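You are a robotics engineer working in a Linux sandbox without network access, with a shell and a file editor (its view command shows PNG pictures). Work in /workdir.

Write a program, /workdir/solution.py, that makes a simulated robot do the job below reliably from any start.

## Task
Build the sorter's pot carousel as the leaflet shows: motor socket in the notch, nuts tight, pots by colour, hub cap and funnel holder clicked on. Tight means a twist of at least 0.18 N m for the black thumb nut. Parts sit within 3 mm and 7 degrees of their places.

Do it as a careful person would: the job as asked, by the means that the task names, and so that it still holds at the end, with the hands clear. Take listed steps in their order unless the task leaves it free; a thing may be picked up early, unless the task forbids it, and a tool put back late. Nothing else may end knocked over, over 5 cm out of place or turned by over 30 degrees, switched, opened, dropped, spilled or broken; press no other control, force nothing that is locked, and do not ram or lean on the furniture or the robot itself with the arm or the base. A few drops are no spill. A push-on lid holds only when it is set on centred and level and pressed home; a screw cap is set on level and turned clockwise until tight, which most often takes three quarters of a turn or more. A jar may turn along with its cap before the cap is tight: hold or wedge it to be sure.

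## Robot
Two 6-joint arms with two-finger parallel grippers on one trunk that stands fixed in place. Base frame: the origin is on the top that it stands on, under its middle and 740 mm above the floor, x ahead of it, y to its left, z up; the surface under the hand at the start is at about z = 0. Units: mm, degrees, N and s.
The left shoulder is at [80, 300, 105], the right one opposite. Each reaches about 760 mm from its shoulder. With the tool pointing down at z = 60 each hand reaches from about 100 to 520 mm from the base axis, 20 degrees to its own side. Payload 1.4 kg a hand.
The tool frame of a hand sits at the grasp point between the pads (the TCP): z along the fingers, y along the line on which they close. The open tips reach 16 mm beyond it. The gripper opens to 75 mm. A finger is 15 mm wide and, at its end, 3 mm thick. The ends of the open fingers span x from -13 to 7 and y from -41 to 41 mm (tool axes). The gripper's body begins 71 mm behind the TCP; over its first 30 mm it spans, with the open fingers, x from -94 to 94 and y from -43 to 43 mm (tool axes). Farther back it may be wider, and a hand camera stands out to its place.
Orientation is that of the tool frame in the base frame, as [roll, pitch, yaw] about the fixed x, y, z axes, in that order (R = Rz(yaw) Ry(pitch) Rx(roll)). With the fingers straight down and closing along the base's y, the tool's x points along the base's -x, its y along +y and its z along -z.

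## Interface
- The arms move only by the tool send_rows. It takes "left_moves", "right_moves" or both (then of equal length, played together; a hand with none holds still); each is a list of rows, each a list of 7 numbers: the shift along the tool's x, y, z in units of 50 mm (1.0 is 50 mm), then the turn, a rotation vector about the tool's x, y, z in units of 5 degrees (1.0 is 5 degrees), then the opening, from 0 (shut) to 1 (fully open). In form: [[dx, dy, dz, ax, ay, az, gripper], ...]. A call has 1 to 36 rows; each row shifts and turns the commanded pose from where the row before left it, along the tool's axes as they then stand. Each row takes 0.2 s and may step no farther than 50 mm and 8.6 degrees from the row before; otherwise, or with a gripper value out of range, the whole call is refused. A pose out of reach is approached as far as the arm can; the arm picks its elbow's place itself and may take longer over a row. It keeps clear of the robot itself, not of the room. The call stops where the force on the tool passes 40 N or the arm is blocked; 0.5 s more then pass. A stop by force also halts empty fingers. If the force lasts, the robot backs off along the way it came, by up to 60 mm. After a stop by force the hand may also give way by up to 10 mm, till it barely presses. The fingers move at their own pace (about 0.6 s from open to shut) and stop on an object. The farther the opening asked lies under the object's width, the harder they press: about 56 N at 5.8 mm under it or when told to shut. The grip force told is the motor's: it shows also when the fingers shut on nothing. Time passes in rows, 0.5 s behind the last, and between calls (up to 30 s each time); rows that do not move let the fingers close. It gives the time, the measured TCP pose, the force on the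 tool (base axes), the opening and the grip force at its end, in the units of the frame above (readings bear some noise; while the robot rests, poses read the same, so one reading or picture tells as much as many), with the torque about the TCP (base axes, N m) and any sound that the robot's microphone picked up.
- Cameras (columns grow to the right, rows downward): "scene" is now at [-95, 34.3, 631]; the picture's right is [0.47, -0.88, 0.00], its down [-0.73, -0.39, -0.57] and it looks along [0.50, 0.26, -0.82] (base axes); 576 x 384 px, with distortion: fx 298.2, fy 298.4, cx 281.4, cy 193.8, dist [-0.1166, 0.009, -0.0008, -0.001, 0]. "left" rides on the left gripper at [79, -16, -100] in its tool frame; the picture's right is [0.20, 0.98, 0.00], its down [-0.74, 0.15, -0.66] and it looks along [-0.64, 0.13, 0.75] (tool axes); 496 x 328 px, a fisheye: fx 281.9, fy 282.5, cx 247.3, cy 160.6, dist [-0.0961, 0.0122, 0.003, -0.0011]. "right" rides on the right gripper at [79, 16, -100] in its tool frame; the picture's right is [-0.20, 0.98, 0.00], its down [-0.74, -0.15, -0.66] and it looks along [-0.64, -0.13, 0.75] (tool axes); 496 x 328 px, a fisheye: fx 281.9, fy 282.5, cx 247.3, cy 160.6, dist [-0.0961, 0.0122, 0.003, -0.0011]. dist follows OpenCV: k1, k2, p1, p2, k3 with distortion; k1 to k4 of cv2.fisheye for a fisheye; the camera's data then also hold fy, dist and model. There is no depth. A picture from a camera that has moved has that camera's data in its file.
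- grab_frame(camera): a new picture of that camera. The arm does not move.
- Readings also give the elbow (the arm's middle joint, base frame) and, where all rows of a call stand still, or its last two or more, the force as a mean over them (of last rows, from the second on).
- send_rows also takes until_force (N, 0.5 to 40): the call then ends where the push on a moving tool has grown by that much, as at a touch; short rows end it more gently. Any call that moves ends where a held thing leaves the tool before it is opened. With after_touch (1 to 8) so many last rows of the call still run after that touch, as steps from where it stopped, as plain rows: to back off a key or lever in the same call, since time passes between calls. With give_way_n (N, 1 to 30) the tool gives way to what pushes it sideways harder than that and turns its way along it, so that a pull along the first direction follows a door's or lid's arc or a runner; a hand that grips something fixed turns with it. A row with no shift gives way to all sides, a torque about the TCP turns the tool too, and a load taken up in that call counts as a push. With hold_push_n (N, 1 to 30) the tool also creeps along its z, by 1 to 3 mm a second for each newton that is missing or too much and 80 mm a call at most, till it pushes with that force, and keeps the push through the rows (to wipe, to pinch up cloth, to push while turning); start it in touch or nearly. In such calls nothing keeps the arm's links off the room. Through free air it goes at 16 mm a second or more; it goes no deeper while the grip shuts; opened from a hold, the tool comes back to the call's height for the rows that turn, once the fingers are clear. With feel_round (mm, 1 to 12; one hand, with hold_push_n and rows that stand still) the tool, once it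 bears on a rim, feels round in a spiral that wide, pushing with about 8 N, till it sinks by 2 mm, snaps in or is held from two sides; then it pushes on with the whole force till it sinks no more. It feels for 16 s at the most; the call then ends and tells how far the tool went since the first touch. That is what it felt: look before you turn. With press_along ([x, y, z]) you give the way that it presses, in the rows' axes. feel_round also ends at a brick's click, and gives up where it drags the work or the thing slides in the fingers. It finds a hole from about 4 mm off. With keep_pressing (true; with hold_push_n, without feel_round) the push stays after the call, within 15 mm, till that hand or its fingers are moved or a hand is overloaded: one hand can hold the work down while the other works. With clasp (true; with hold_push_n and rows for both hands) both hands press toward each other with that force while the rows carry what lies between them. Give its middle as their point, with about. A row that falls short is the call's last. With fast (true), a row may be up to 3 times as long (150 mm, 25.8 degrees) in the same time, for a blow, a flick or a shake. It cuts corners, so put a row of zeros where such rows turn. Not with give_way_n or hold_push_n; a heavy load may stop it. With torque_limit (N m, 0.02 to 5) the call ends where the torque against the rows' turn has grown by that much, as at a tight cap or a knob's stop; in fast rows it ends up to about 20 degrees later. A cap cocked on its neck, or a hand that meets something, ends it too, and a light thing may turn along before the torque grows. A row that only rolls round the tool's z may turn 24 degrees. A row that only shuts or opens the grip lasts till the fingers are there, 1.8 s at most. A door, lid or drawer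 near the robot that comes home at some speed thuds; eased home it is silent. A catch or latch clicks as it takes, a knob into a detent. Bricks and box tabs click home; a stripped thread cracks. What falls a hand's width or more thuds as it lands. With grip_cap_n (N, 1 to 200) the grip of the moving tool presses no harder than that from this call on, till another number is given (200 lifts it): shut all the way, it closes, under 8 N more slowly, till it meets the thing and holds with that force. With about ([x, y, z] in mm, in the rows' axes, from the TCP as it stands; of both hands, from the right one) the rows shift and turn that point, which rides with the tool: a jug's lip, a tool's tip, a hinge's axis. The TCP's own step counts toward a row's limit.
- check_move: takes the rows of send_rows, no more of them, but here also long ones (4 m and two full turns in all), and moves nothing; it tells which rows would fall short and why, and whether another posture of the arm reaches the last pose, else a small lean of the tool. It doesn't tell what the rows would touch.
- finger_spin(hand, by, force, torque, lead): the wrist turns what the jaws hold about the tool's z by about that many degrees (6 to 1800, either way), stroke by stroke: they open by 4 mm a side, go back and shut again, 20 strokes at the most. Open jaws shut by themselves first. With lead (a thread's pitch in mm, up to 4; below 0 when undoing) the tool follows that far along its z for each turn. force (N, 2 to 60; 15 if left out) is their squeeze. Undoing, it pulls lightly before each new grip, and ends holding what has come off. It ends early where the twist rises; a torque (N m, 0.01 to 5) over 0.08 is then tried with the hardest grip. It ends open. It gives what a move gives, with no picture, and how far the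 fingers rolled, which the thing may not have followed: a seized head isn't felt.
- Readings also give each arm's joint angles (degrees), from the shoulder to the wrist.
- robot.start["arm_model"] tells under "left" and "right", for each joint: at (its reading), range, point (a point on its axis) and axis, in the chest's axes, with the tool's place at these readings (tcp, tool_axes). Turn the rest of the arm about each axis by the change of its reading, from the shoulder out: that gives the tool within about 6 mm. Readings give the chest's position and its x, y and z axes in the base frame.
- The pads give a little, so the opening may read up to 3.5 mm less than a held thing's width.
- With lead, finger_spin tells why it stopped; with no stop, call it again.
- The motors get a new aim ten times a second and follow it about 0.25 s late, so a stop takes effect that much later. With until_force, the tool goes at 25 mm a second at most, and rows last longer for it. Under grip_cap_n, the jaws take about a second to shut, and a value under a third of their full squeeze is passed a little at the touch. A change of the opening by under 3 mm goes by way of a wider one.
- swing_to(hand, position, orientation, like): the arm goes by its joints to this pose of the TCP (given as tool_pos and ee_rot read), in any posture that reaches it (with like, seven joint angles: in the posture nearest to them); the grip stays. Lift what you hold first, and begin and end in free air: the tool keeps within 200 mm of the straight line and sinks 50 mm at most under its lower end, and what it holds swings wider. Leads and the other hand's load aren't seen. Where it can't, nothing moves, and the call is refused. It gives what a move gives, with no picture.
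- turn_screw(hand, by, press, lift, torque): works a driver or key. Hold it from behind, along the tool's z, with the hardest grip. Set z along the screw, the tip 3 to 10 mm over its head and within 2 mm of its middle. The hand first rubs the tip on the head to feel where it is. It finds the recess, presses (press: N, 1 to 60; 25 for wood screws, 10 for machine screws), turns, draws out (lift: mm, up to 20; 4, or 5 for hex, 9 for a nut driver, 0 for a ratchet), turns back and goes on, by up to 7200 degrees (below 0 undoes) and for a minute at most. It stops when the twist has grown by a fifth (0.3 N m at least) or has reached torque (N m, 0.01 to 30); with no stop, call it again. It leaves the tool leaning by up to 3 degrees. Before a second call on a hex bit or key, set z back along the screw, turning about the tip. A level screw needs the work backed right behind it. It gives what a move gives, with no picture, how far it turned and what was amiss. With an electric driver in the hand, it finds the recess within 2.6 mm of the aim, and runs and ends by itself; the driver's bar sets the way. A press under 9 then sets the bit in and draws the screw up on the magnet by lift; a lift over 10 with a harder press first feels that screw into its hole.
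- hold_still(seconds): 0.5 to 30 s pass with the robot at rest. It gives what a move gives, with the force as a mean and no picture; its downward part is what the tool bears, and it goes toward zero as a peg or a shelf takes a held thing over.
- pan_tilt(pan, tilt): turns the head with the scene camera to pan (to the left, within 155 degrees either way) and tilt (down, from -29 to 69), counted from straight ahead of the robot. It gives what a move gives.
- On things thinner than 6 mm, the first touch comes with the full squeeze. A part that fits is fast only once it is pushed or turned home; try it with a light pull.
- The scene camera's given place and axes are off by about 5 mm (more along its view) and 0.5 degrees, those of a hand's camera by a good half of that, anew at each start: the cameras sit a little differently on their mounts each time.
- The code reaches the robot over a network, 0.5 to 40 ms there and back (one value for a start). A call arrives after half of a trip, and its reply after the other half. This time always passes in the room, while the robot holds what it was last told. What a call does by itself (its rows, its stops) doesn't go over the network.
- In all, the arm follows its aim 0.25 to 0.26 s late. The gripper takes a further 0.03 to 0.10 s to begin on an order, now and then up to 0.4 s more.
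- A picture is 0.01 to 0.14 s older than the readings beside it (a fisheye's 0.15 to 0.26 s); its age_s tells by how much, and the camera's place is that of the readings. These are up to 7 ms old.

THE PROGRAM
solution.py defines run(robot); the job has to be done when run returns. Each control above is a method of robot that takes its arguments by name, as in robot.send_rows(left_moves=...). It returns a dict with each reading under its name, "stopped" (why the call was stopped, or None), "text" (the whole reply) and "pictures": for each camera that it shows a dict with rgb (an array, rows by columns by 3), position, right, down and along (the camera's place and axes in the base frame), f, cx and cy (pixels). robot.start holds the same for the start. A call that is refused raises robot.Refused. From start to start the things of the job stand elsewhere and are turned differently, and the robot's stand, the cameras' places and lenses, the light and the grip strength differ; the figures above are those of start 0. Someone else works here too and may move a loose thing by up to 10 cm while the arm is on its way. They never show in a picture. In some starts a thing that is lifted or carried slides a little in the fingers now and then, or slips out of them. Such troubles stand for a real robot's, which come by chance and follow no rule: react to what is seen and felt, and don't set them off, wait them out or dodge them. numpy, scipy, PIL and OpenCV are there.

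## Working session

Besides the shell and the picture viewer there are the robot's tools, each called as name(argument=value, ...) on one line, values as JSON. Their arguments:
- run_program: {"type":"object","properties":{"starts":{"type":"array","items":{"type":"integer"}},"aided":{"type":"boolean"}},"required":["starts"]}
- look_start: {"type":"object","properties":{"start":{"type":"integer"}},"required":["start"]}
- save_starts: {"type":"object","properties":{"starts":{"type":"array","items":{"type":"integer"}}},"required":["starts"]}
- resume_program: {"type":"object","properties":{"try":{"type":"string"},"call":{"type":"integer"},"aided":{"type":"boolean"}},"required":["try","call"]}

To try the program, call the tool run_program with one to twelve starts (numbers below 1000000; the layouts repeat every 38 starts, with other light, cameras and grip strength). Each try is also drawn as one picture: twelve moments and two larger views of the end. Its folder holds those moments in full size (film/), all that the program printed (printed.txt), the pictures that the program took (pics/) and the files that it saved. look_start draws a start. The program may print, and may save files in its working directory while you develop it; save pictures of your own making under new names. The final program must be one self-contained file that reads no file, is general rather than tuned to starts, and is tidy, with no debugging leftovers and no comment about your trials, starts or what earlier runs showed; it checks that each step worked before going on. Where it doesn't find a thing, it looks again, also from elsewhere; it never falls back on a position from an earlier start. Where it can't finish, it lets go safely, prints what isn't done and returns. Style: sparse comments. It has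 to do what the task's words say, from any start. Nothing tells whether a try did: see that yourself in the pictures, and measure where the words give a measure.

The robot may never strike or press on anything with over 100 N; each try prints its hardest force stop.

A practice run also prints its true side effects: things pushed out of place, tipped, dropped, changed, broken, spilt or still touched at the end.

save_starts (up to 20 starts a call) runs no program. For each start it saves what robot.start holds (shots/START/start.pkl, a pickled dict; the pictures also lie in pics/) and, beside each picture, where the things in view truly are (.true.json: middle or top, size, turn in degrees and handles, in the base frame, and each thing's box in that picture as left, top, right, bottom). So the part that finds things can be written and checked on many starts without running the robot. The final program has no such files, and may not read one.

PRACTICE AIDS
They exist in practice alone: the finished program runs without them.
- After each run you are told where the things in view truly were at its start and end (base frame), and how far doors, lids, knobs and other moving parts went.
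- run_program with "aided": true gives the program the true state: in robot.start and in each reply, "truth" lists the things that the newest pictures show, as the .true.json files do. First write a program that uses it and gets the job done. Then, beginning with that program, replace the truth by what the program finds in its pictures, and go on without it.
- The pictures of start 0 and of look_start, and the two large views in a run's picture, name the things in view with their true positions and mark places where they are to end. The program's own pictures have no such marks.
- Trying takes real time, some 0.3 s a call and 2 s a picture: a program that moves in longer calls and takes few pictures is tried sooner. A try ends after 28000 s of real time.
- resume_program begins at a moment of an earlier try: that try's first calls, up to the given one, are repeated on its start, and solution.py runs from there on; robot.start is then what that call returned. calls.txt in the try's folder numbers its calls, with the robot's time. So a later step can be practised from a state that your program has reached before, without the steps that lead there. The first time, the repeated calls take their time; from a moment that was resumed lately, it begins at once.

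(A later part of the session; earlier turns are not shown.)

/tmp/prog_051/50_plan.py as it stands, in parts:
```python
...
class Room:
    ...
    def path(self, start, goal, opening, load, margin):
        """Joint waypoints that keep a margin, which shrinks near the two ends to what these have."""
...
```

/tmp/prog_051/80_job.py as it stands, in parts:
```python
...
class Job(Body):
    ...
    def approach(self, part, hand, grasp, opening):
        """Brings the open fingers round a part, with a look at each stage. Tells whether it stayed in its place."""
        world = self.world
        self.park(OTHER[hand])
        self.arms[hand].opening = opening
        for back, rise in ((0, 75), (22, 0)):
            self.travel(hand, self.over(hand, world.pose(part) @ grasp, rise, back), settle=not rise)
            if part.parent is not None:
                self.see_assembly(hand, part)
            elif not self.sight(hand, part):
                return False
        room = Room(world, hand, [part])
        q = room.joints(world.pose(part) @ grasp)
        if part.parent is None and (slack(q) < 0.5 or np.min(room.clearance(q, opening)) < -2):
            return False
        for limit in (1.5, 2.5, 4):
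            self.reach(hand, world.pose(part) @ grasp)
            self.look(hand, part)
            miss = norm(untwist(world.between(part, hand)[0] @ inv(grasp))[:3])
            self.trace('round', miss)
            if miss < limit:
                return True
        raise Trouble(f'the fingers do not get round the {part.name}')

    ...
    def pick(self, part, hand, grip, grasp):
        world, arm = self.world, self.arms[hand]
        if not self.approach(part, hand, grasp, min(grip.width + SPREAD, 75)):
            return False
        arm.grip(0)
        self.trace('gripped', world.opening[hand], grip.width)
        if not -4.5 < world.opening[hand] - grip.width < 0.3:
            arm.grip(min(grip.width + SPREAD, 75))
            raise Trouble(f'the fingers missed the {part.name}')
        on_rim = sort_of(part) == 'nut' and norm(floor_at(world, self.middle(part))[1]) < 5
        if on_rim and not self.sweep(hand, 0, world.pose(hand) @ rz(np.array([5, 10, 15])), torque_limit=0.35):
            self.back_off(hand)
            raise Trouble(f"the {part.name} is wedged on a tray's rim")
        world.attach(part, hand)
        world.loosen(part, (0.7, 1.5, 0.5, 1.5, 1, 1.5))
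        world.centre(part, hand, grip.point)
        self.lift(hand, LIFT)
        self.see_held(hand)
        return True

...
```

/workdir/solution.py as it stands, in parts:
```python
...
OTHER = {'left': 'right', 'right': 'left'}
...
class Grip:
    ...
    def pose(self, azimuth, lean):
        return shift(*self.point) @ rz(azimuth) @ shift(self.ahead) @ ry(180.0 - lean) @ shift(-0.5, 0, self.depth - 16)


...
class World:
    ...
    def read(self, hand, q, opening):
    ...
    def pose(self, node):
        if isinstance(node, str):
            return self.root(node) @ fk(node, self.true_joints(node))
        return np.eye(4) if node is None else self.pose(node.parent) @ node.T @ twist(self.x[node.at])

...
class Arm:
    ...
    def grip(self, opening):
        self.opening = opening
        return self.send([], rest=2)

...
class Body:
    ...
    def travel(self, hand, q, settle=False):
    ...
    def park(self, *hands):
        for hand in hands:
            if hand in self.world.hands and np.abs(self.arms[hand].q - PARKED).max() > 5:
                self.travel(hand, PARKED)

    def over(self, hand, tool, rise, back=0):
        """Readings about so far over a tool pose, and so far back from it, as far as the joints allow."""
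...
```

View /tmp/a.png

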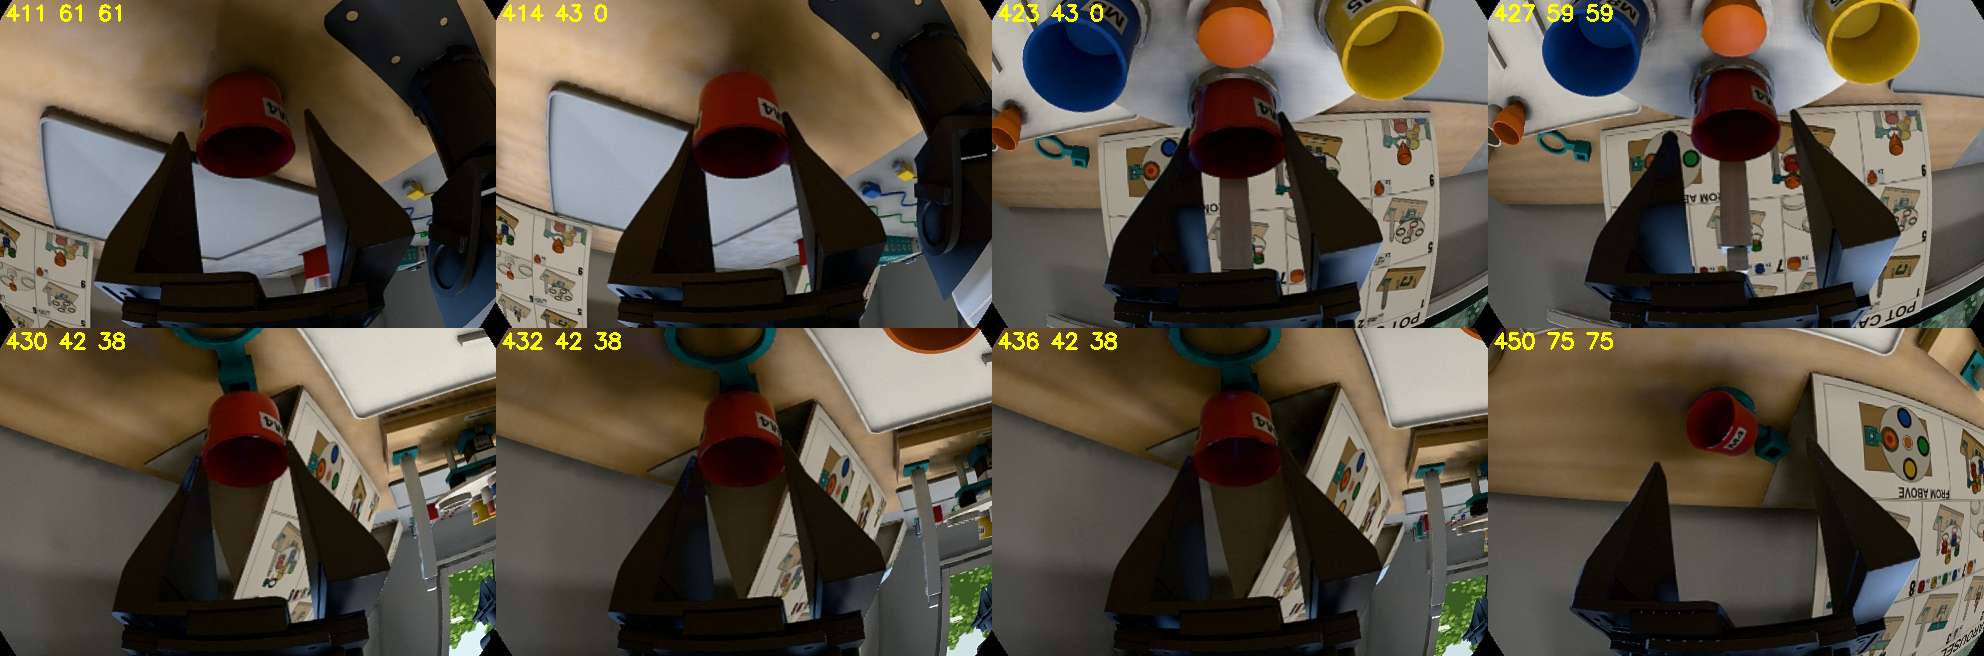

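```bash
cd /workdir; export OMP_NUM_THREADS=1 OPENBLAS_NUM_THREADS=1; python3 - <<'E'
def sub(f,a,b):
    s=open(f).read(); assert s.count(a)==1,(f,a,s.count(a)); open(f,'w').write(s.replace(a,b))
f='prog/80_job.py'
sub(f,'''        world = self.world
        self.park(OTHER[hand])
        self.arms[hand].opening = opening
        for back, rise in ((0, 75), (22, 0)):
            self.travel(hand, self.over(hand, world.pose(part) @ grasp, rise, back), settle=not rise)
''','''        world, arm = self.world, self.arms[hand]
        self.park(OTHER[hand])
        arm.opening = max(arm.opening, opening)  # narrowing now could catch the last part again
        for back, rise in ((0, 75), (22, 0)):
            self.travel(hand, self.over(hand, world.pose(part) @ grasp, rise, back), settle=not rise)
            if arm.opening > opening:
                arm.grip(opening)
''')
E
./mk; python3 tools/names.py; (timeout 70 python3 tools/fake.py 20 0 | tail -3 | cut -c1-250) & (timeout 70 python3 tools/fake.py 3 0 | tail -3| cut -c1-250) & wait; ./mk; cp solution.py /tmp/final_052.py; rm -rf /tmp/prog_052; cp -r prog /tmp/prog_052; grep -nE "trace|mark\(|pickle|open\(" solution.py | head; head -12 solution.py
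```

```text
2324 solution.py
unused globals: ['finger_shape', 'pot_kind', 'run']
unused methods: []
stored, never read: []
unknown attrs: ['MORE', 'SIZE', 'min']
3 12 756s cpu 12 mot:R; pla:R; fir:R; r38; sec:R; r112; cap:R; blu:R; hol:R; fun:R
20 12 765s cpu 13 mot:R; pla:R; fir:R; r38; <secon pinch 0.26 grip 0>; sec:R; r105; blu:R; red:R; hol:R; fun:R
2324 solution.py
546:    def traces(self, T, P, along):
614:        uv, n, J = self.traces(T, *first[:2])
636:            uv, n, J = view.traces(T @ twist(y), P, along)
"""Builds the pot carousel: finds the parts by their shapes, then sets each one in place under the hand's camera."""
import re

import cv2
import numpy as np
from scipy.spatial.transform import Rotation

# ---------------------------------------------------------------- geometry and kinematics (mm, degrees)

SIDE = {'left': 1.0, 'right': -1.0}
OTHER = {'left': 'right', 'right': 'left'}
LOW = np.array([-148., -88, 2, -88, 2, -118])
```

```bash
cmp /workdir/solution.py /tmp/final_052.py && echo same; wc /workdir/solution.py
```

```text
same
  2324  15903 120731 /workdir/solution.py
```

run_program(starts=[1160,1143,1155,1156,1167,1173], aided=false)

```text
start 1160: the program ran to its end; ended at 1064 s after 582 calls; force stops 0; side effects: none; picture: runs/052_start1160/film.png
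truly, at the start (base frame, mm): carousel base middle [364.0, -84.0, 94.0], turned -6.0 degrees; stepper motor middle [282.0, -256.0, 53.0], turned -179.0 degrees; motor plate middle [342.0, -298.0, 15.0], turned -90.0 degrees; turntable middle [388.0, 275.0, 15.0], turned -90.0 degrees; red sorting pot middle [153.0, 201.0, 18.0], turned -101.0 degrees; yellow sorting pot middle [380.0, 112.0, 22.0], turned -146.0 degrees; green sorting pot middle [61.0, 158.0, 18.0], turned 69.0 degrees; blue sorting pot middle [300.0, 44.0, 18.0], turned 6.0 degrees; feed funnel middle [435.0, -360.0, 27.0], turned -63.0 degrees; black thumb nut middle [235.0, -321.0, 11.0], turned -6.0 degrees; black thumb nut middle [265.0, -466.0, 12.0], turned -26.0 degrees; hub cap middle [415.0, 26.0, 8.0], turned -5.0 degrees; funnel holder middle [527.0, -336.0, 10.0], turned 65.0 degrees; white motor tray middle [350.0, -333.0, 20.0], turned -90.0 degrees; grey pot tray middle [350.0, 233.0, 5.0], turned -90.0 degrees; green plug middle [260.0, 432.0, 7.0], turned 180.0 degrees
truly, at the end (base frame, mm): carousel base middle [363.0, -84.0, 94.0], turned -6.0 degrees; turntable middle [339.0, -82.0, 98.0], turned -96.0 degrees; red sorting pot middle [398.0, -87.0, 109.0], turned -136.0 degrees; yellow sorting pot middle [345.0, -23.0, 109.0], turned -158.0 degrees; green sorting pot middle [281.0, -76.0, 109.0], turned -47.0 degrees; blue sorting pot middle [332.0, -140.0, 109.0], turned -13.0 degrees; feed funnel middle [398.0, -87.0, 168.0], turned -1.0 degrees; hub cap middle [339.0, -82.0, 117.0], turned 16.0 degrees; funnel holder middle [415.0, -90.0, 181.0], turned -7.0 degrees; green plug middle [260.0, 432.0, 7.0], turned 180.0 degrees; white motor tray middle [350.0, -333.0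, 20.0], turned -90.0 degrees; teal club t-shirt middle [331.0, -642.0, 39.0], its own corners (two of the hem, then the upper outer ends) [[412.0, -647.0, 6.0], [336.0, -665.0, 5.0], [315.0, -544.0, 5.0], [392.0, -715.0, 7.0]], the middle of its top edge [239.0, -589.0, 6.0], 17% lying open; shirt basket middle [340.0, -632.0, 40.0], turned 180.0 degrees; grey pot tray middle [350.0, 233.0, 5.0], turned -90.0 degrees
The carousel is built.

start 1143: the program ran to its end; ended at 1095 s after 509 calls; force stops 0; side effects: none; picture: runs/052_start1143/film.png
truly, at the start (base frame, mm): carousel base middle [331.0, -83.0, 94.0], turned -5.0 degrees; stepper motor middle [258.0, -241.0, 53.0], turned -90.0 degrees; motor plate middle [342.0, -298.0, 15.0], turned -90.0 degrees; turntable middle [388.0, 275.0, 15.0], turned -90.0 degrees; red sorting pot middle [161.0, 246.0, 18.0], turned -105.0 degrees; yellow sorting pot middle [358.0, 133.0, 22.0], turned -90.0 degrees; green sorting pot middle [242.0, 297.0, 22.0], turned 113.0 degrees; blue sorting pot middle [283.0, 151.0, 22.0], turned -177.0 degrees; feed funnel middle [599.0, -374.0, 23.0], turned -140.0 degrees; black thumb nut middle [256.0, -304.0, 11.0], turned -111.0 degrees; black thumb nut middle [224.0, -427.0, 12.0], turned -169.0 degrees; hub cap middle [411.0, 43.0, 8.0], turned 112.0 degrees; funnel holder middle [435.0, -304.0, 14.0], turned -90.0 degrees; white motor tray middle [350.0, -333.0, 20.0], turned -90.0 degrees; grey pot tray middle [350.0, 233.0, 5.0], turned -90.0 degrees; green plug middle [260.0, 432.0, 7.0], turned 180.0 degrees
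truly, at the end (base frame, mm): carousel base middle [332.0, -84.0, 94.0], turned -5.0 degrees; turntable middle [307.0, -81.0, 98.0], turned 175.0 degrees; red sorting pot middle [367.0, -87.0, 109.0], turned 73.0 degrees; yellow sorting pot middle [312.0, -23.0, 109.0], turned -112.0 degrees; green sorting pot middle [249.0, -76.0, 109.0], turned 52.0 degrees; blue sorting pot middle [301.0, -140.0, 109.0], turned -57.0 degrees; feed funnel middle [366.0, -86.0, 168.0], turned -97.0 degrees; hub cap middle [307.0, -81.0, 117.0], turned -76.0 degrees; funnel holder middle [384.0, -88.0, 181.0], turned -6.0 degrees; green plug middle [260.0, 432.0, 7.0], turned 180.0 degrees; white motor tray middle [350.0, -333.0, 20.0], turned -90.0 degrees; teal club t-shirt middle [331.0, -642.0, 39.0], its own corners (two of the hem, then the upper outer ends) [[412.0, -647.0, 6.0], [336.0, -665.0, 5.0], [315.0, -544.0, 5.0], [392.0, -715.0, 7.0]], the middle of its top edge [239.0, -589.0, 6.0], 17% lying open; shirt basket middle [340.0, -632.0, 40.0], turned 180.0 degrees; grey pot tray middle [350.0, 233.0, 5.0], turned -90.0 degrees
The carousel is built.

start 1155: the program ran to its end; ended at 1141 s after 554 calls; force stops 0; side effects: none; picture: runs/052_start1155/film.png
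truly, at the start (base frame, mm): carousel base middle [312.0, 257.0, 94.0], turned -88.0 degrees; stepper motor middle [193.0, 142.0, 49.0], turned 167.0 degrees; motor plate middle [342.0, 2.0, 15.0], turned -90.0 degrees; turntable middle [388.0, 575.0, 15.0], turned -90.0 degrees; red sorting pot middle [239.0, 534.0, 22.0], turned 120.0 degrees; yellow sorting pot middle [383.0, 418.0, 22.0], turned 15.0 degrees; green sorting pot middle [77.0, 581.0, 18.0], turned 89.0 degrees; blue sorting pot middle [176.0, 422.0, 18.0], turned -148.0 degrees; feed funnel middle [438.0, -121.0, 31.0], turned -90.0 degrees; black thumb nut middle [237.0, -57.0, 11.0], turned 5.0 degrees; black thumb nut middle [94.0, -87.0, 7.0], turned 96.0 degrees; hub cap middle [475.0, 416.0, 12.0], turned -26.0 degrees; funnel holder middle [424.0, -32.0, 14.0], turned -64.0 degrees; teal club t-shirt middle [331.0, -342.0, 39.0], its own corners (two of the hem, then the upper outer ends) [[412.0, -347.0, 6.0], [336.0, -365.0, 5.0], [315.0, -244.0, 5.0], [392.0, -415.0, 7.0]], the middle of its top edge [239.0, -290.0, 6.0], 17% lying open; shirt basket middle [340.0, -332.0, 40.0], turned 180.0 degrees; carousel leaflet middle [612.0, 213.0, 133.0], turned -90.0 degrees
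truly, at the end (base frame, mm): carousel base middle [312.0, 257.0, 94.0], turned -88.0 degrees; turntable middle [311.0, 282.0, 98.0], turned -88.0 degrees; red sorting pot middle [314.0, 222.0, 109.0], turned 135.0 degrees; yellow sorting pot middle [370.0, 283.0, 109.0], turned 48.0 degrees; green sorting pot middle [309.0, 340.0, 109.0], turned 33.0 degrees; blue sorting pot middle [253.0, 280.0, 109.0], turned 142.0 degrees; feed funnel middle [312.0, 223.0, 168.0], turned -105.0 degrees; hub cap middle [311.0, 282.0, 117.0], turned -11.0 degrees; funnel holder middle [313.0, 205.0, 181.0], turned -88.0 degrees; teal club t-shirt middle [331.0, -342.0, 39.0], its own corners (two of the hem, then the upper outer ends) [[412.0, -347.0, 6.0], [336.0, -365.0, 5.0], [315.0, -244.0, 5.0], [392.0, -415.0, 7.0]], the middle of its top edge [239.0, -290.0, 6.0], 17% lying open; shirt basket middle [340.0, -332.0, 40.0], turned 180.0 degrees; grey pot tray middle [350.0, 533.0, 5.0], turned -90.0 degrees
The carousel is built.

start 1156: the program ran to its end; ended at 1047 s after 487 calls; force stops 0; side effects: none; picture: runs/052_start1156/film.png
truly, at the start (base frame, mm): carousel base middle [284.0, -94.0, 94.0], turned 2.0 degrees; stepper motor middle [246.0, -250.0, 53.0], turned 35.0 degrees; motor plate middle [342.0, -298.0, 15.0], turned -90.0 degrees; turntable middle [388.0, 275.0, 15.0], turned -90.0 degrees; red sorting pot middle [182.0, 225.0, 18.0], turned -170.0 degrees; yellow sorting pot middle [322.0, 140.0, 22.0], turned -90.0 degrees; green sorting pot middle [248.0, 331.0, 22.0], turned -90.0 degrees; blue sorting pot middle [111.0, 63.0, 18.0], turned -109.0 degrees; feed funnel middle [386.0, -409.0, 27.0], turned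 83.0 degrees; black thumb nut middle [280.0, -343.0, 11.0], turned -159.0 degrees; hub cap middle [405.0, 32.0, 8.0], turned -148.0 degrees; funnel holder middle [435.0, -303.0, 14.0], turned -90.0 degrees; white motor tray middle [350.0, -333.0, 20.0], turned -90.0 degrees; grey pot tray middle [350.0, 233.0, 5.0], turned -90.0 degrees; green plug middle [260.0, 432.0, 7.0], turned 180.0 degrees; blue plug middle [207.0, 434.0, 7.0], turned -180.0 degrees
truly, at the end (base frame, mm): carousel base middle [283.0, -95.0, 94.0], turned 2.0 degrees; turntable middle [259.0, -96.0, 98.0], turned -178.0 degrees; red sorting pot middle [318.0, -94.0, 109.0], turned 28.0 degrees; yellow sorting pot middle [257.0, -37.0, 109.0], turned -110.0 degrees; green sorting pot middle [199.0, -98.0, 109.0], turned 168.0 degrees; blue sorting pot middle [260.0, -155.0, 109.0], turned -177.0 degrees; feed funnel middle [317.0, -93.0, 168.0], turned 133.0 degrees; hub cap middle [258.0, -96.0, 118.0], turned -101.0 degrees; funnel holder middle [335.0, -93.0, 180.0], turned 3.0 degrees; green plug middle [260.0, 432.0, 7.0], turned 180.0 degrees; yellow plug middle [155.0, 432.0, 7.0], turned 180.0 degrees; white motor tray middle [350.0, -333.0, 20.0], turned -90.0 degrees; teal club t-shirt middle [331.0, -642.0, 39.0], its own corners (two of the hem, then the upper outer ends) [[412.0, -647.0, 6.0], [336.0, -665.0, 5.0], [315.0, -544.0, 5.0], [392.0, -715.0, 7.0]], the middle of its top edge [239.0, -589.0, 6.0], 17% lying open; shirt basket middle [340.0, -632.0, 40.0], turned 180.0 degrees; grey pot tray middle [350.0, 233.0, 5.0], turned -90.0 degrees
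The carousel is built.

start 1167: the program ran to its end; ended at 1187 s after 556 calls; force stops 0; side effects: none; picture: runs/052_start1167/film.png
truly, at the start (base frame, mm): carousel base middle [324.0, 178.0, 94.0], turned 179.0 degrees; stepper motor middle [146.0, -54.0, 49.0], turned -13.0 degrees; motor plate middle [342.0, -98.0, 15.0], turned -90.0 degrees; turntable middle [388.0, 475.0, 15.0], turned -90.0 degrees; red sorting pot middle [184.0, 449.0, 18.0], turned 62.0 degrees; yellow sorting pot middle [381.0, 335.0, 22.0], turned 126.0 degrees; green sorting pot middle [124.0, 536.0, 18.0], turned -70.0 degrees; blue sorting pot middle [242.0, 376.0, 22.0], turned -104.0 degrees; feed funnel middle [502.0, -219.0, 23.0], turned 56.0 degrees; black thumb nut middle [192.0, -143.0, 7.0], turned -97.0 degrees; black thumb nut middle [255.0, -234.0, 11.0], turned -177.0 degrees; hub cap middle [442.0, 333.0, 12.0], turned -90.0 degrees; funnel holder middle [441.0, -117.0, 14.0], turned 111.0 degrees; grey pot tray middle [350.0, 433.0, 5.0], turned -90.0 degrees; teal club t-shirt middle [331.0, -442.0, 39.0], its own corners (two of the hem, then the upper outer ends) [[412.0, -447.0, 6.0], [336.0, -465.0, 5.0], [315.0, -344.0, 5.0], [392.0, -515.0, 7.0]], the middle of its top edge [239.0, -389.0, 6.0], 17% lying open; shirt basket middle [340.0, -432.0, 40.0], turned 180.0 degrees
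truly, at the end (base frame, mm): carousel base middle [321.0, 177.0, 94.0], turned 179.0 degrees; turntable middle [346.0, 177.0, 98.0], turned 180.0 degrees; red sorting pot middle [288.0, 177.0, 109.0], turned 3.0 degrees; yellow sorting pot middle [346.0, 117.0, 109.0], turned 94.0 degrees; green sorting pot middle [406.0, 177.0, 109.0], turned -151.0 degrees; blue sorting pot middle [347.0, 236.0, 109.0], turned -91.0 degrees; feed funnel middle [287.0, 179.0, 168.0], turned 95.0 degrees; funnel holder middle [269.0, 179.0, 180.0], turned -179.0 degrees; teal club t-shirt middle [331.0, -442.0, 39.0], its own corners (two of the hem, then the upper outer ends) [[412.0, -447.0, 6.0], [336.0, -465.0, 5.0], [315.0, -344.0, 5.0], [392.0, -515.0, 7.0]], the middle of its top edge [239.0, -389.0, 6.0], 17% lying open; shirt basket middle [340.0, -432.0, 40.0], turned 180.0 degrees; grey pot tray middle [350.0, 433.0, 5.0], turned -90.0 degrees; blue plug middle [207.0, 634.0, 7.0], turned -180.0 degrees; green plug middle [260.0, 632.0, 7.0], turned 180.0 degrees; yellow plug middle [155.0, 632.0, 7.0], turned 180.0 degrees; white motor tray middle [350.0, -133.0, 20.0], turned -90.0 degrees
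The carousel is built.

start 1173: the program ran to its end; ended at 1135 s after 547 calls; force stops 0; side effects: none; picture: runs/052_start1173/film.png
truly, at the start (base frame, mm): carousel base middle [371.0, 232.0, 94.0], turned 13.0 degrees; stepper motor middle [126.0, 34.0, 49.0], turned 85.0 degrees; motor plate middle [342.0, 2.0, 15.0], turned -90.0 degrees; turntable middle [388.0, 575.0, 15.0], turned -90.0 degrees; red sorting pot middle [248.0, 548.0, 22.0], turned -90.0 degrees; yellow sorting pot middle [324.0, 446.0, 22.0], turned -103.0 degrees; green sorting pot middle [62.0, 452.0, 18.0], turned 129.0 degrees; blue sorting pot middle [254.0, 463.0, 22.0], turned -90.0 degrees; feed funnel middle [438.0, -121.0, 31.0], turned -90.0 degrees; black thumb nut middle [243.0, 9.0, 11.0], turned -21.0 degrees; black thumb nut middle [195.0, -71.0, 7.0], turned -55.0 degrees; hub cap middle [419.0, 459.0, 12.0], turned -108.0 degrees; funnel holder middle [435.0, -3.0, 14.0], turned -90.0 degrees; teal club t-shirt middle [331.0, -342.0, 39.0], its own corners (two of the hem, then the upper outer ends) [[412.0, -347.0, 6.0], [336.0, -365.0, 5.0], [315.0, -244.0, 5.0], [392.0, -415.0, 7.0]], the middle of its top edge [239.0, -290.0, 6.0], 17% lying open; shirt basket middle [340.0, -332.0, 40.0], turned 180.0 degrees; grey pot tray middle [350.0, 533.0, 5.0], turned -90.0 degrees
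truly, at the end (base frame, mm): carousel base middle [371.0, 232.0, 94.0], turned 12.0 degrees; turntable middle [346.0, 227.0, 98.0], turned -167.0 degrees; red sorting pot middle [403.0, 239.0, 109.0], turned -132.0 degrees; yellow sorting pot middle [333.0, 285.0, 109.0], turned -100.0 degrees; green sorting pot middle [289.0, 214.0, 109.0], turned 70.0 degrees; blue sorting pot middle [359.0, 169.0, 109.0], turned -140.0 degrees; feed funnel middle [403.0, 241.0, 168.0], turned -134.0 degrees; hub cap middle [346.0, 227.0, 117.0], turned -147.0 degrees; funnel holder middle [422.0, 244.0, 180.0], turned 12.0 degrees; teal club t-shirt middle [331.0, -342.0, 39.0], its own corners (two of the hem, then the upper outer ends) [[412.0, -347.0, 6.0], [336.0, -365.0, 5.0], [315.0, -244.0, 5.0], [392.0, -415.0, 7.0]], the middle of its top edge [239.0, -290.0, 6.0], 17% lying open; shirt basket middle [340.0, -332.0, 40.0], turned 180.0 degrees; grey pot tray middle [350.0, 533.0, 5.0], turned -90.0 degrees
The carousel is built.
```

```bash
cd /workdir; for d in runs/052_start*; do echo "== $d"; cat $d/printed.txt; ls $d; done; ls runs/052_start1167/film; ls runs/052_start1167/pics | tail -8
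```

```text
== runs/052_start1143
The carousel is built.
calls.txt
film
film.png
pics
printed.txt
solution.py
== runs/052_start1155
The carousel is built.
calls.txt
film
film.png
pics
printed.txt
solution.py
== runs/052_start1156
The carousel is built.
calls.txt
film
film.png
pics
printed.txt
solution.py
== runs/052_start1160
The carousel is built.
calls.txt
film
film.png
pics
printed.txt
solution.py
== runs/052_start1167
The carousel is built.
calls.txt
film
film.png
pics
printed.txt
solution.py
== runs/052_start1173
The carousel is built.
calls.txt
film
film.png
pics
printed.txt
solution.py
00_0s.png
01_19s.png
02_81s.png
03_139s.png
04_205s.png
05_289s.png
06_402s.png
07_558s.png
08_729s.png
09_901s.png
10_1056s.png
11_1187s.png
593_right.json
593_right.png
595_right.json
595_right.png
601_right.json
601_right.png
605_right.json
605_right.png
```

View /workdir/runs/052_start1167/film.png

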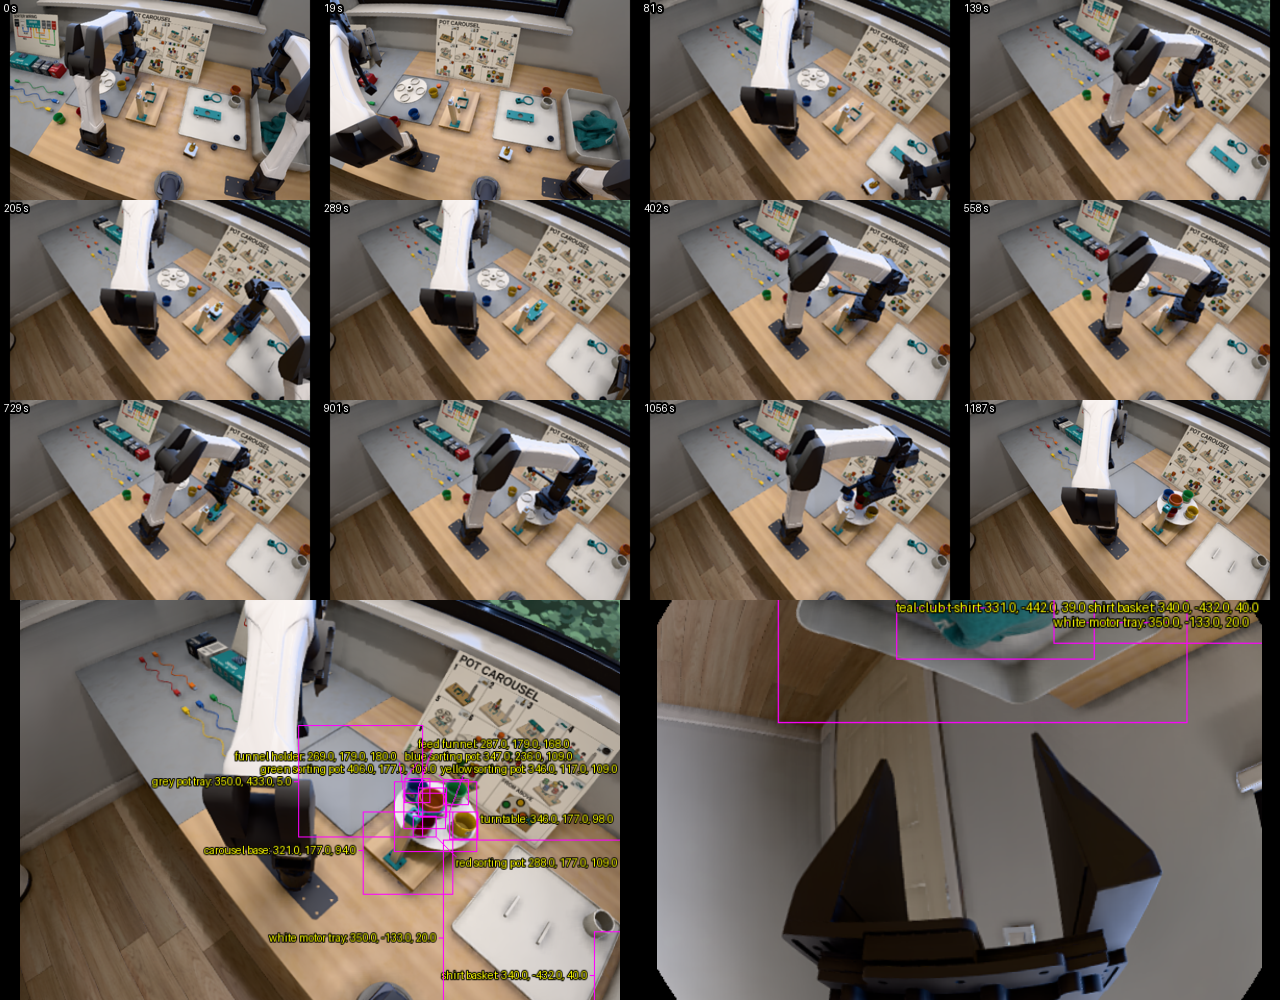

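```bash
cd /workdir; python3 - <<'E'
import glob,cv2,numpy as np,os
fs=sorted(glob.glob('runs/052_start1167/pics/*.png'))[-20:]
ims=[]
for f in fs:
    im=cv2.resize(cv2.imread(f),(400,265)); cv2.putText(im,os.path.basename(f),(5,18),0,0.55,(0,255,255),2); ims.append(im)
cv2.imwrite('/tmp/m1167.png',np.vstack([np.hstack(ims[i:i+4]) for i in range(0,20,4)]))
ims=[]
for s in (1160,1143,1155,1156,1167,1173):
    f=sorted(glob.glob(f'runs/052_start{s}/film/*.png'))[-1]
    im=cv2.resize(cv2.imread(f),(576,384)); cv2.putText(im,str(s),(5,22),0,0.7,(0,255,255),2); ims.append(im)
cv2.imwrite('/tmp/ends.png',np.vstack([np.hstack(ims[:3]),np.hstack(ims[3:])]))
E
for s in 1160 1143 1155 1156 1167 1173; do echo "== $s"; head -c 300 runs/052_start$s/calls.txt | head -3; grep -ci click runs/052_start$s/calls.txt; grep -i -E "thud|crack|slip|left the|lost" runs/052_start$s/calls.txt | cut -c1-220 | head; done
```

```text
== 1160
1 0.0 s grab_frame
2 0.9 s swing_to
3 1.0 s grab_frame
0
== 1143
1 0.0 s grab_frame
2 0.9 s swing_to
3 0.9 s grab_frame
0
== 1155
1 0.0 s grab_frame
2 0.9 s swing_to
3 0.9 s grab_frame
0
== 1156
1 0.0 s grab_frame
2 0.9 s swing_to
3 0.9 s grab_frame
0
== 1167
1 0.0 s grab_frame
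2 0.9 s swing_to
3 0.9 s grab_frame
0
== 1173
1 0.0 s grab_frame
2 0.9 s swing_to
3 1.0 s grab_frame
0
```

View /tmp/m1167.png

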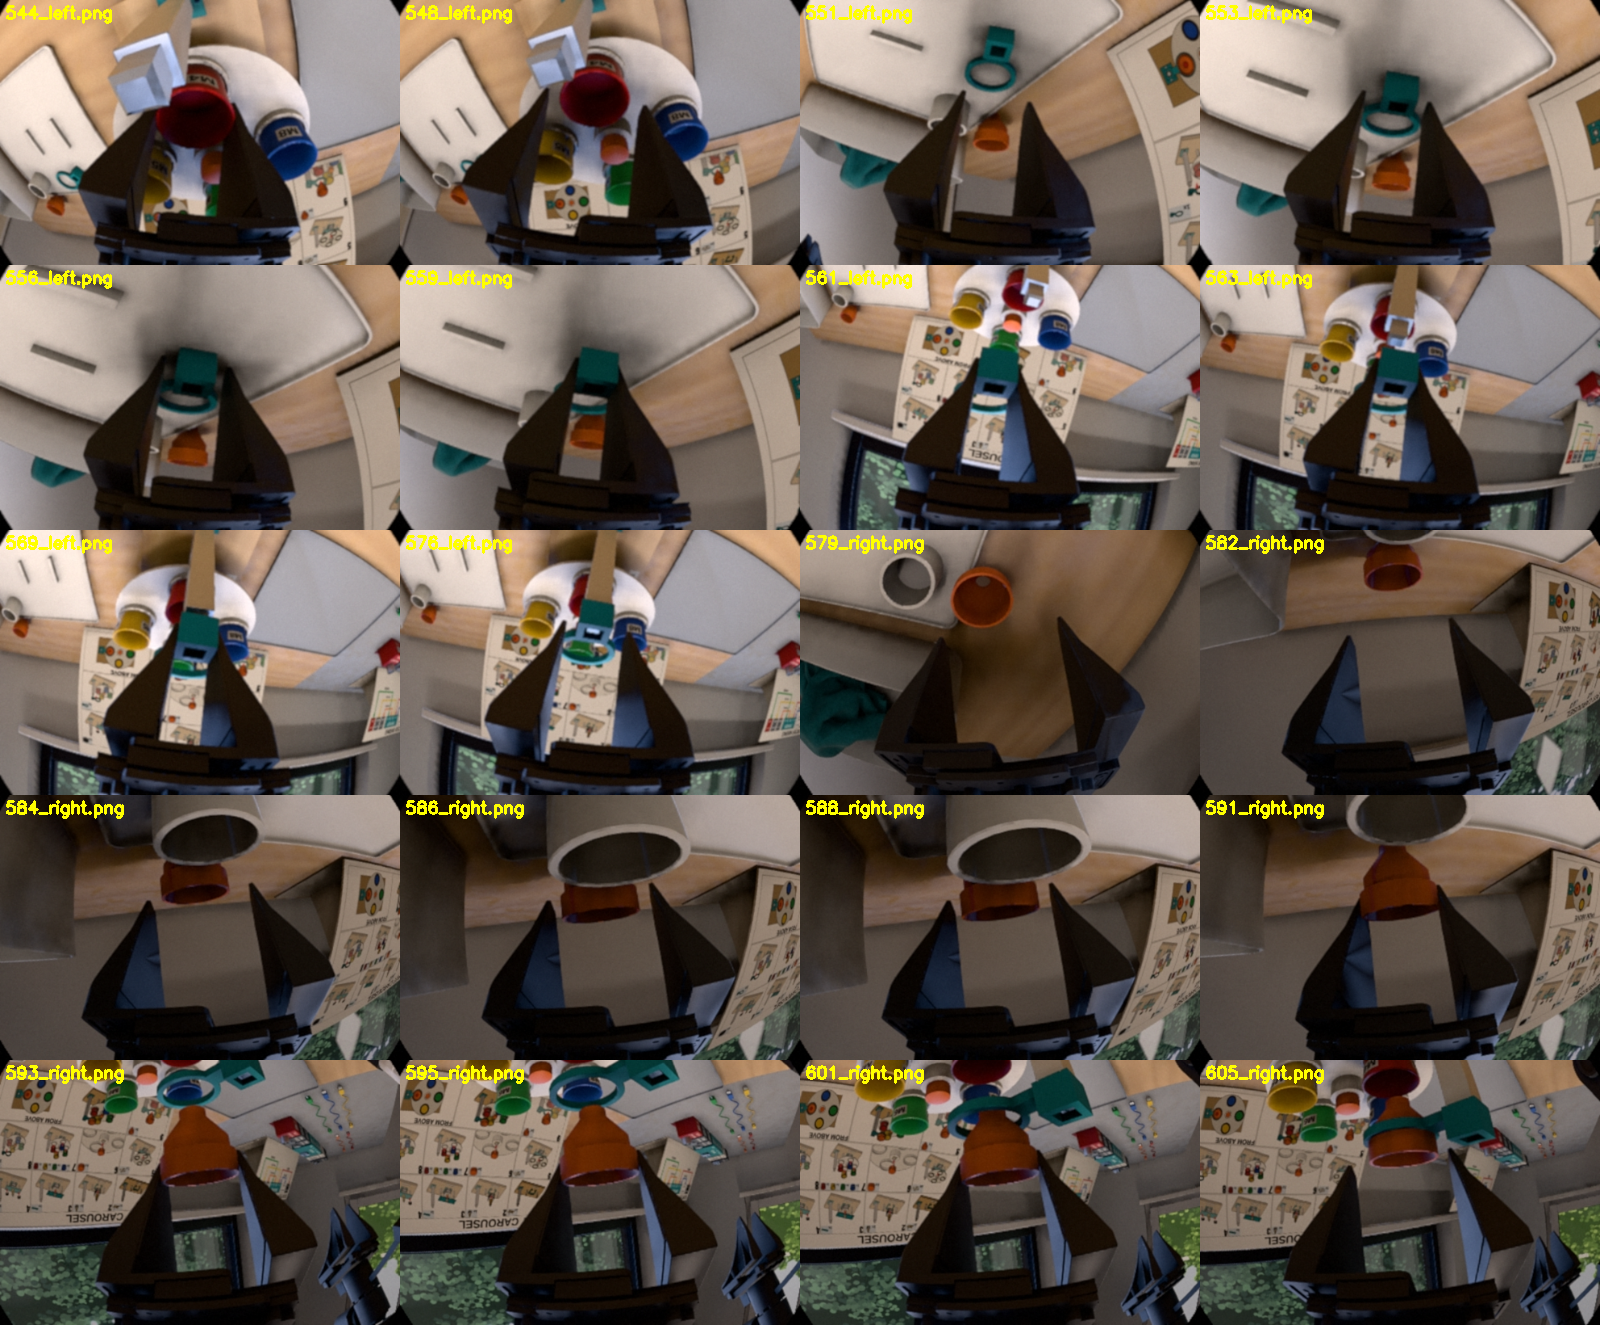

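View /tmp/ends.png

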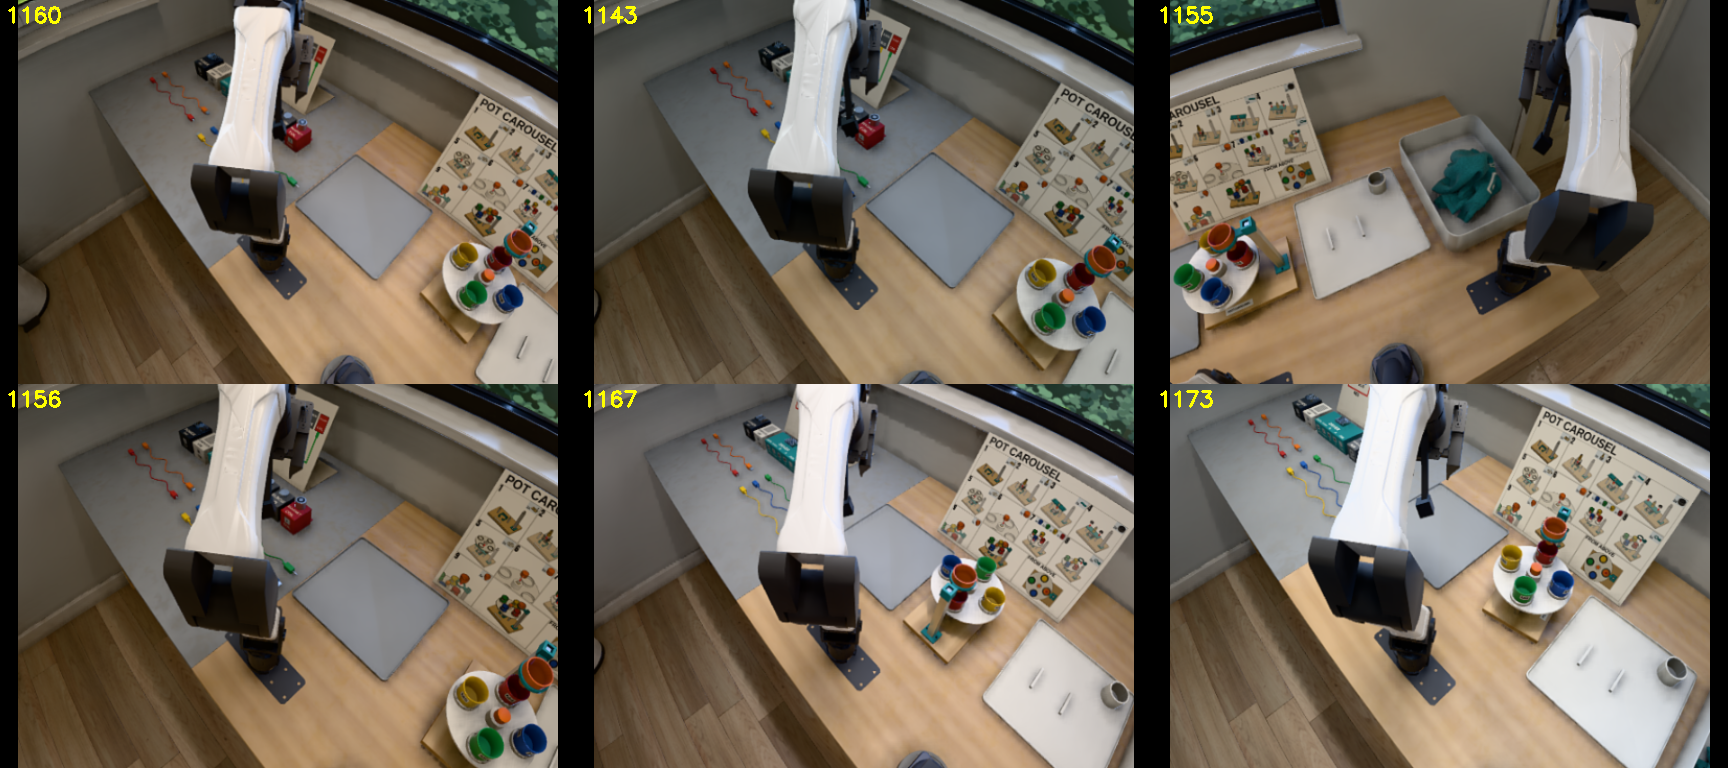

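```bash
cd /workdir; cmp solution.py runs/052_start1173/solution.py && echo "same as run"; grep -n -E "open\(|np\.load|pickle|imread|imwrite|truth" solution.py | head; echo --; grep -n -i -E "click|torque|tight" solution.py | cut -c1-170 | head -40; echo --; grep -n -B22 -A8 "carousel is built" solution.py | cut -c1-170
```

```text
same as run
--
166:    """The weight's torque on each joint in N m, with a load in kg at the TCP."""
170:    torque = np.zeros(6)
173:        torque[:link + 1] += (direction * np.cross(lever, (0, 0, -9.81e-3 * mass))).sum(1)[:link + 1]
174:    return torque
730:        torque = gravity(hand, q, part.kind.mass if part else 0.0)
731:        E[:, self.arm[hand]:self.arm[hand] + 18] = np.c_[np.eye(6), np.diag(torque), np.eye(6)]
1499:        for sound in re.findall('snap|click|pop', ' '.join(re.findall('heard.*', reply['text']))):
1563:    def pushing(self, q, point, force, torque=(0, 0, 0)):
1564:        """The aim that makes a point of the tool bear on something with this force and torque at the readings q."""
1566:        return q + self.sag(q) + (np.degrees(J[:3]).T @ force / 1000 + J[3:].T @ torque) / STIFFNESS
1927:        if on_rim and not self.sweep(hand, 0, world.pose(hand) @ rz(np.array([5, 10, 15])), torque_limit=0.35):
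2067:        """Bears down at the origin of T, ever harder up to a force or until something clicks."""
2076:        """Clicks a part on that sits in its place, with the finger tips or, where they cannot get on top, in their grip."""
2096:            raise Trouble(f'the {part.name} does not click')
2172:        return count * span * arm.send(rows, 1, openings[:len(rows)], fast=True, torque_limit=0.3)
2174:    def tighten(self, nut):
2195:                through = self.sweep(hand, 0, poses[1:], torque_limit=0.25)
2196:                stopped, gripped = not through and 'torque' in str(arm.reply['stopped']), world.opening[hand]
2211:        raise Trouble(f'the {nut.name} does not get tight')
2224:            (self.tighten if sort_of(part) == 'nut' else self.push_home)(part)
--
2302-            self.done.append(name)
2303-
2304-    def leave(self, hand):
2305-        """Puts down what the hand still holds and takes it out of the way."""
2306-        part = self.world.held(hand)
2307-        try:
2308-            if part:
2309-                self.set_down(part, hand)
2310-            self.park(hand)
2311-        except self.failures as error:
2312-            print(f'The {hand} hand is not parked: {error}.')
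2313-
2314-
2315-def run(robot):
2316-    job = Job(robot)
2317-    try:
2318-        job.build()
2319-    except job.failures as error:
2320-        print(f'Stopped: {error}.')
2321-    for hand in job.world.hands:
2322-        job.leave(hand)
2323-    missing = [name for name in SEATS if name not in job.done]
2324:    print(f'Not done: {", ".join(missing)}.' if missing else 'The carousel is built.')
```

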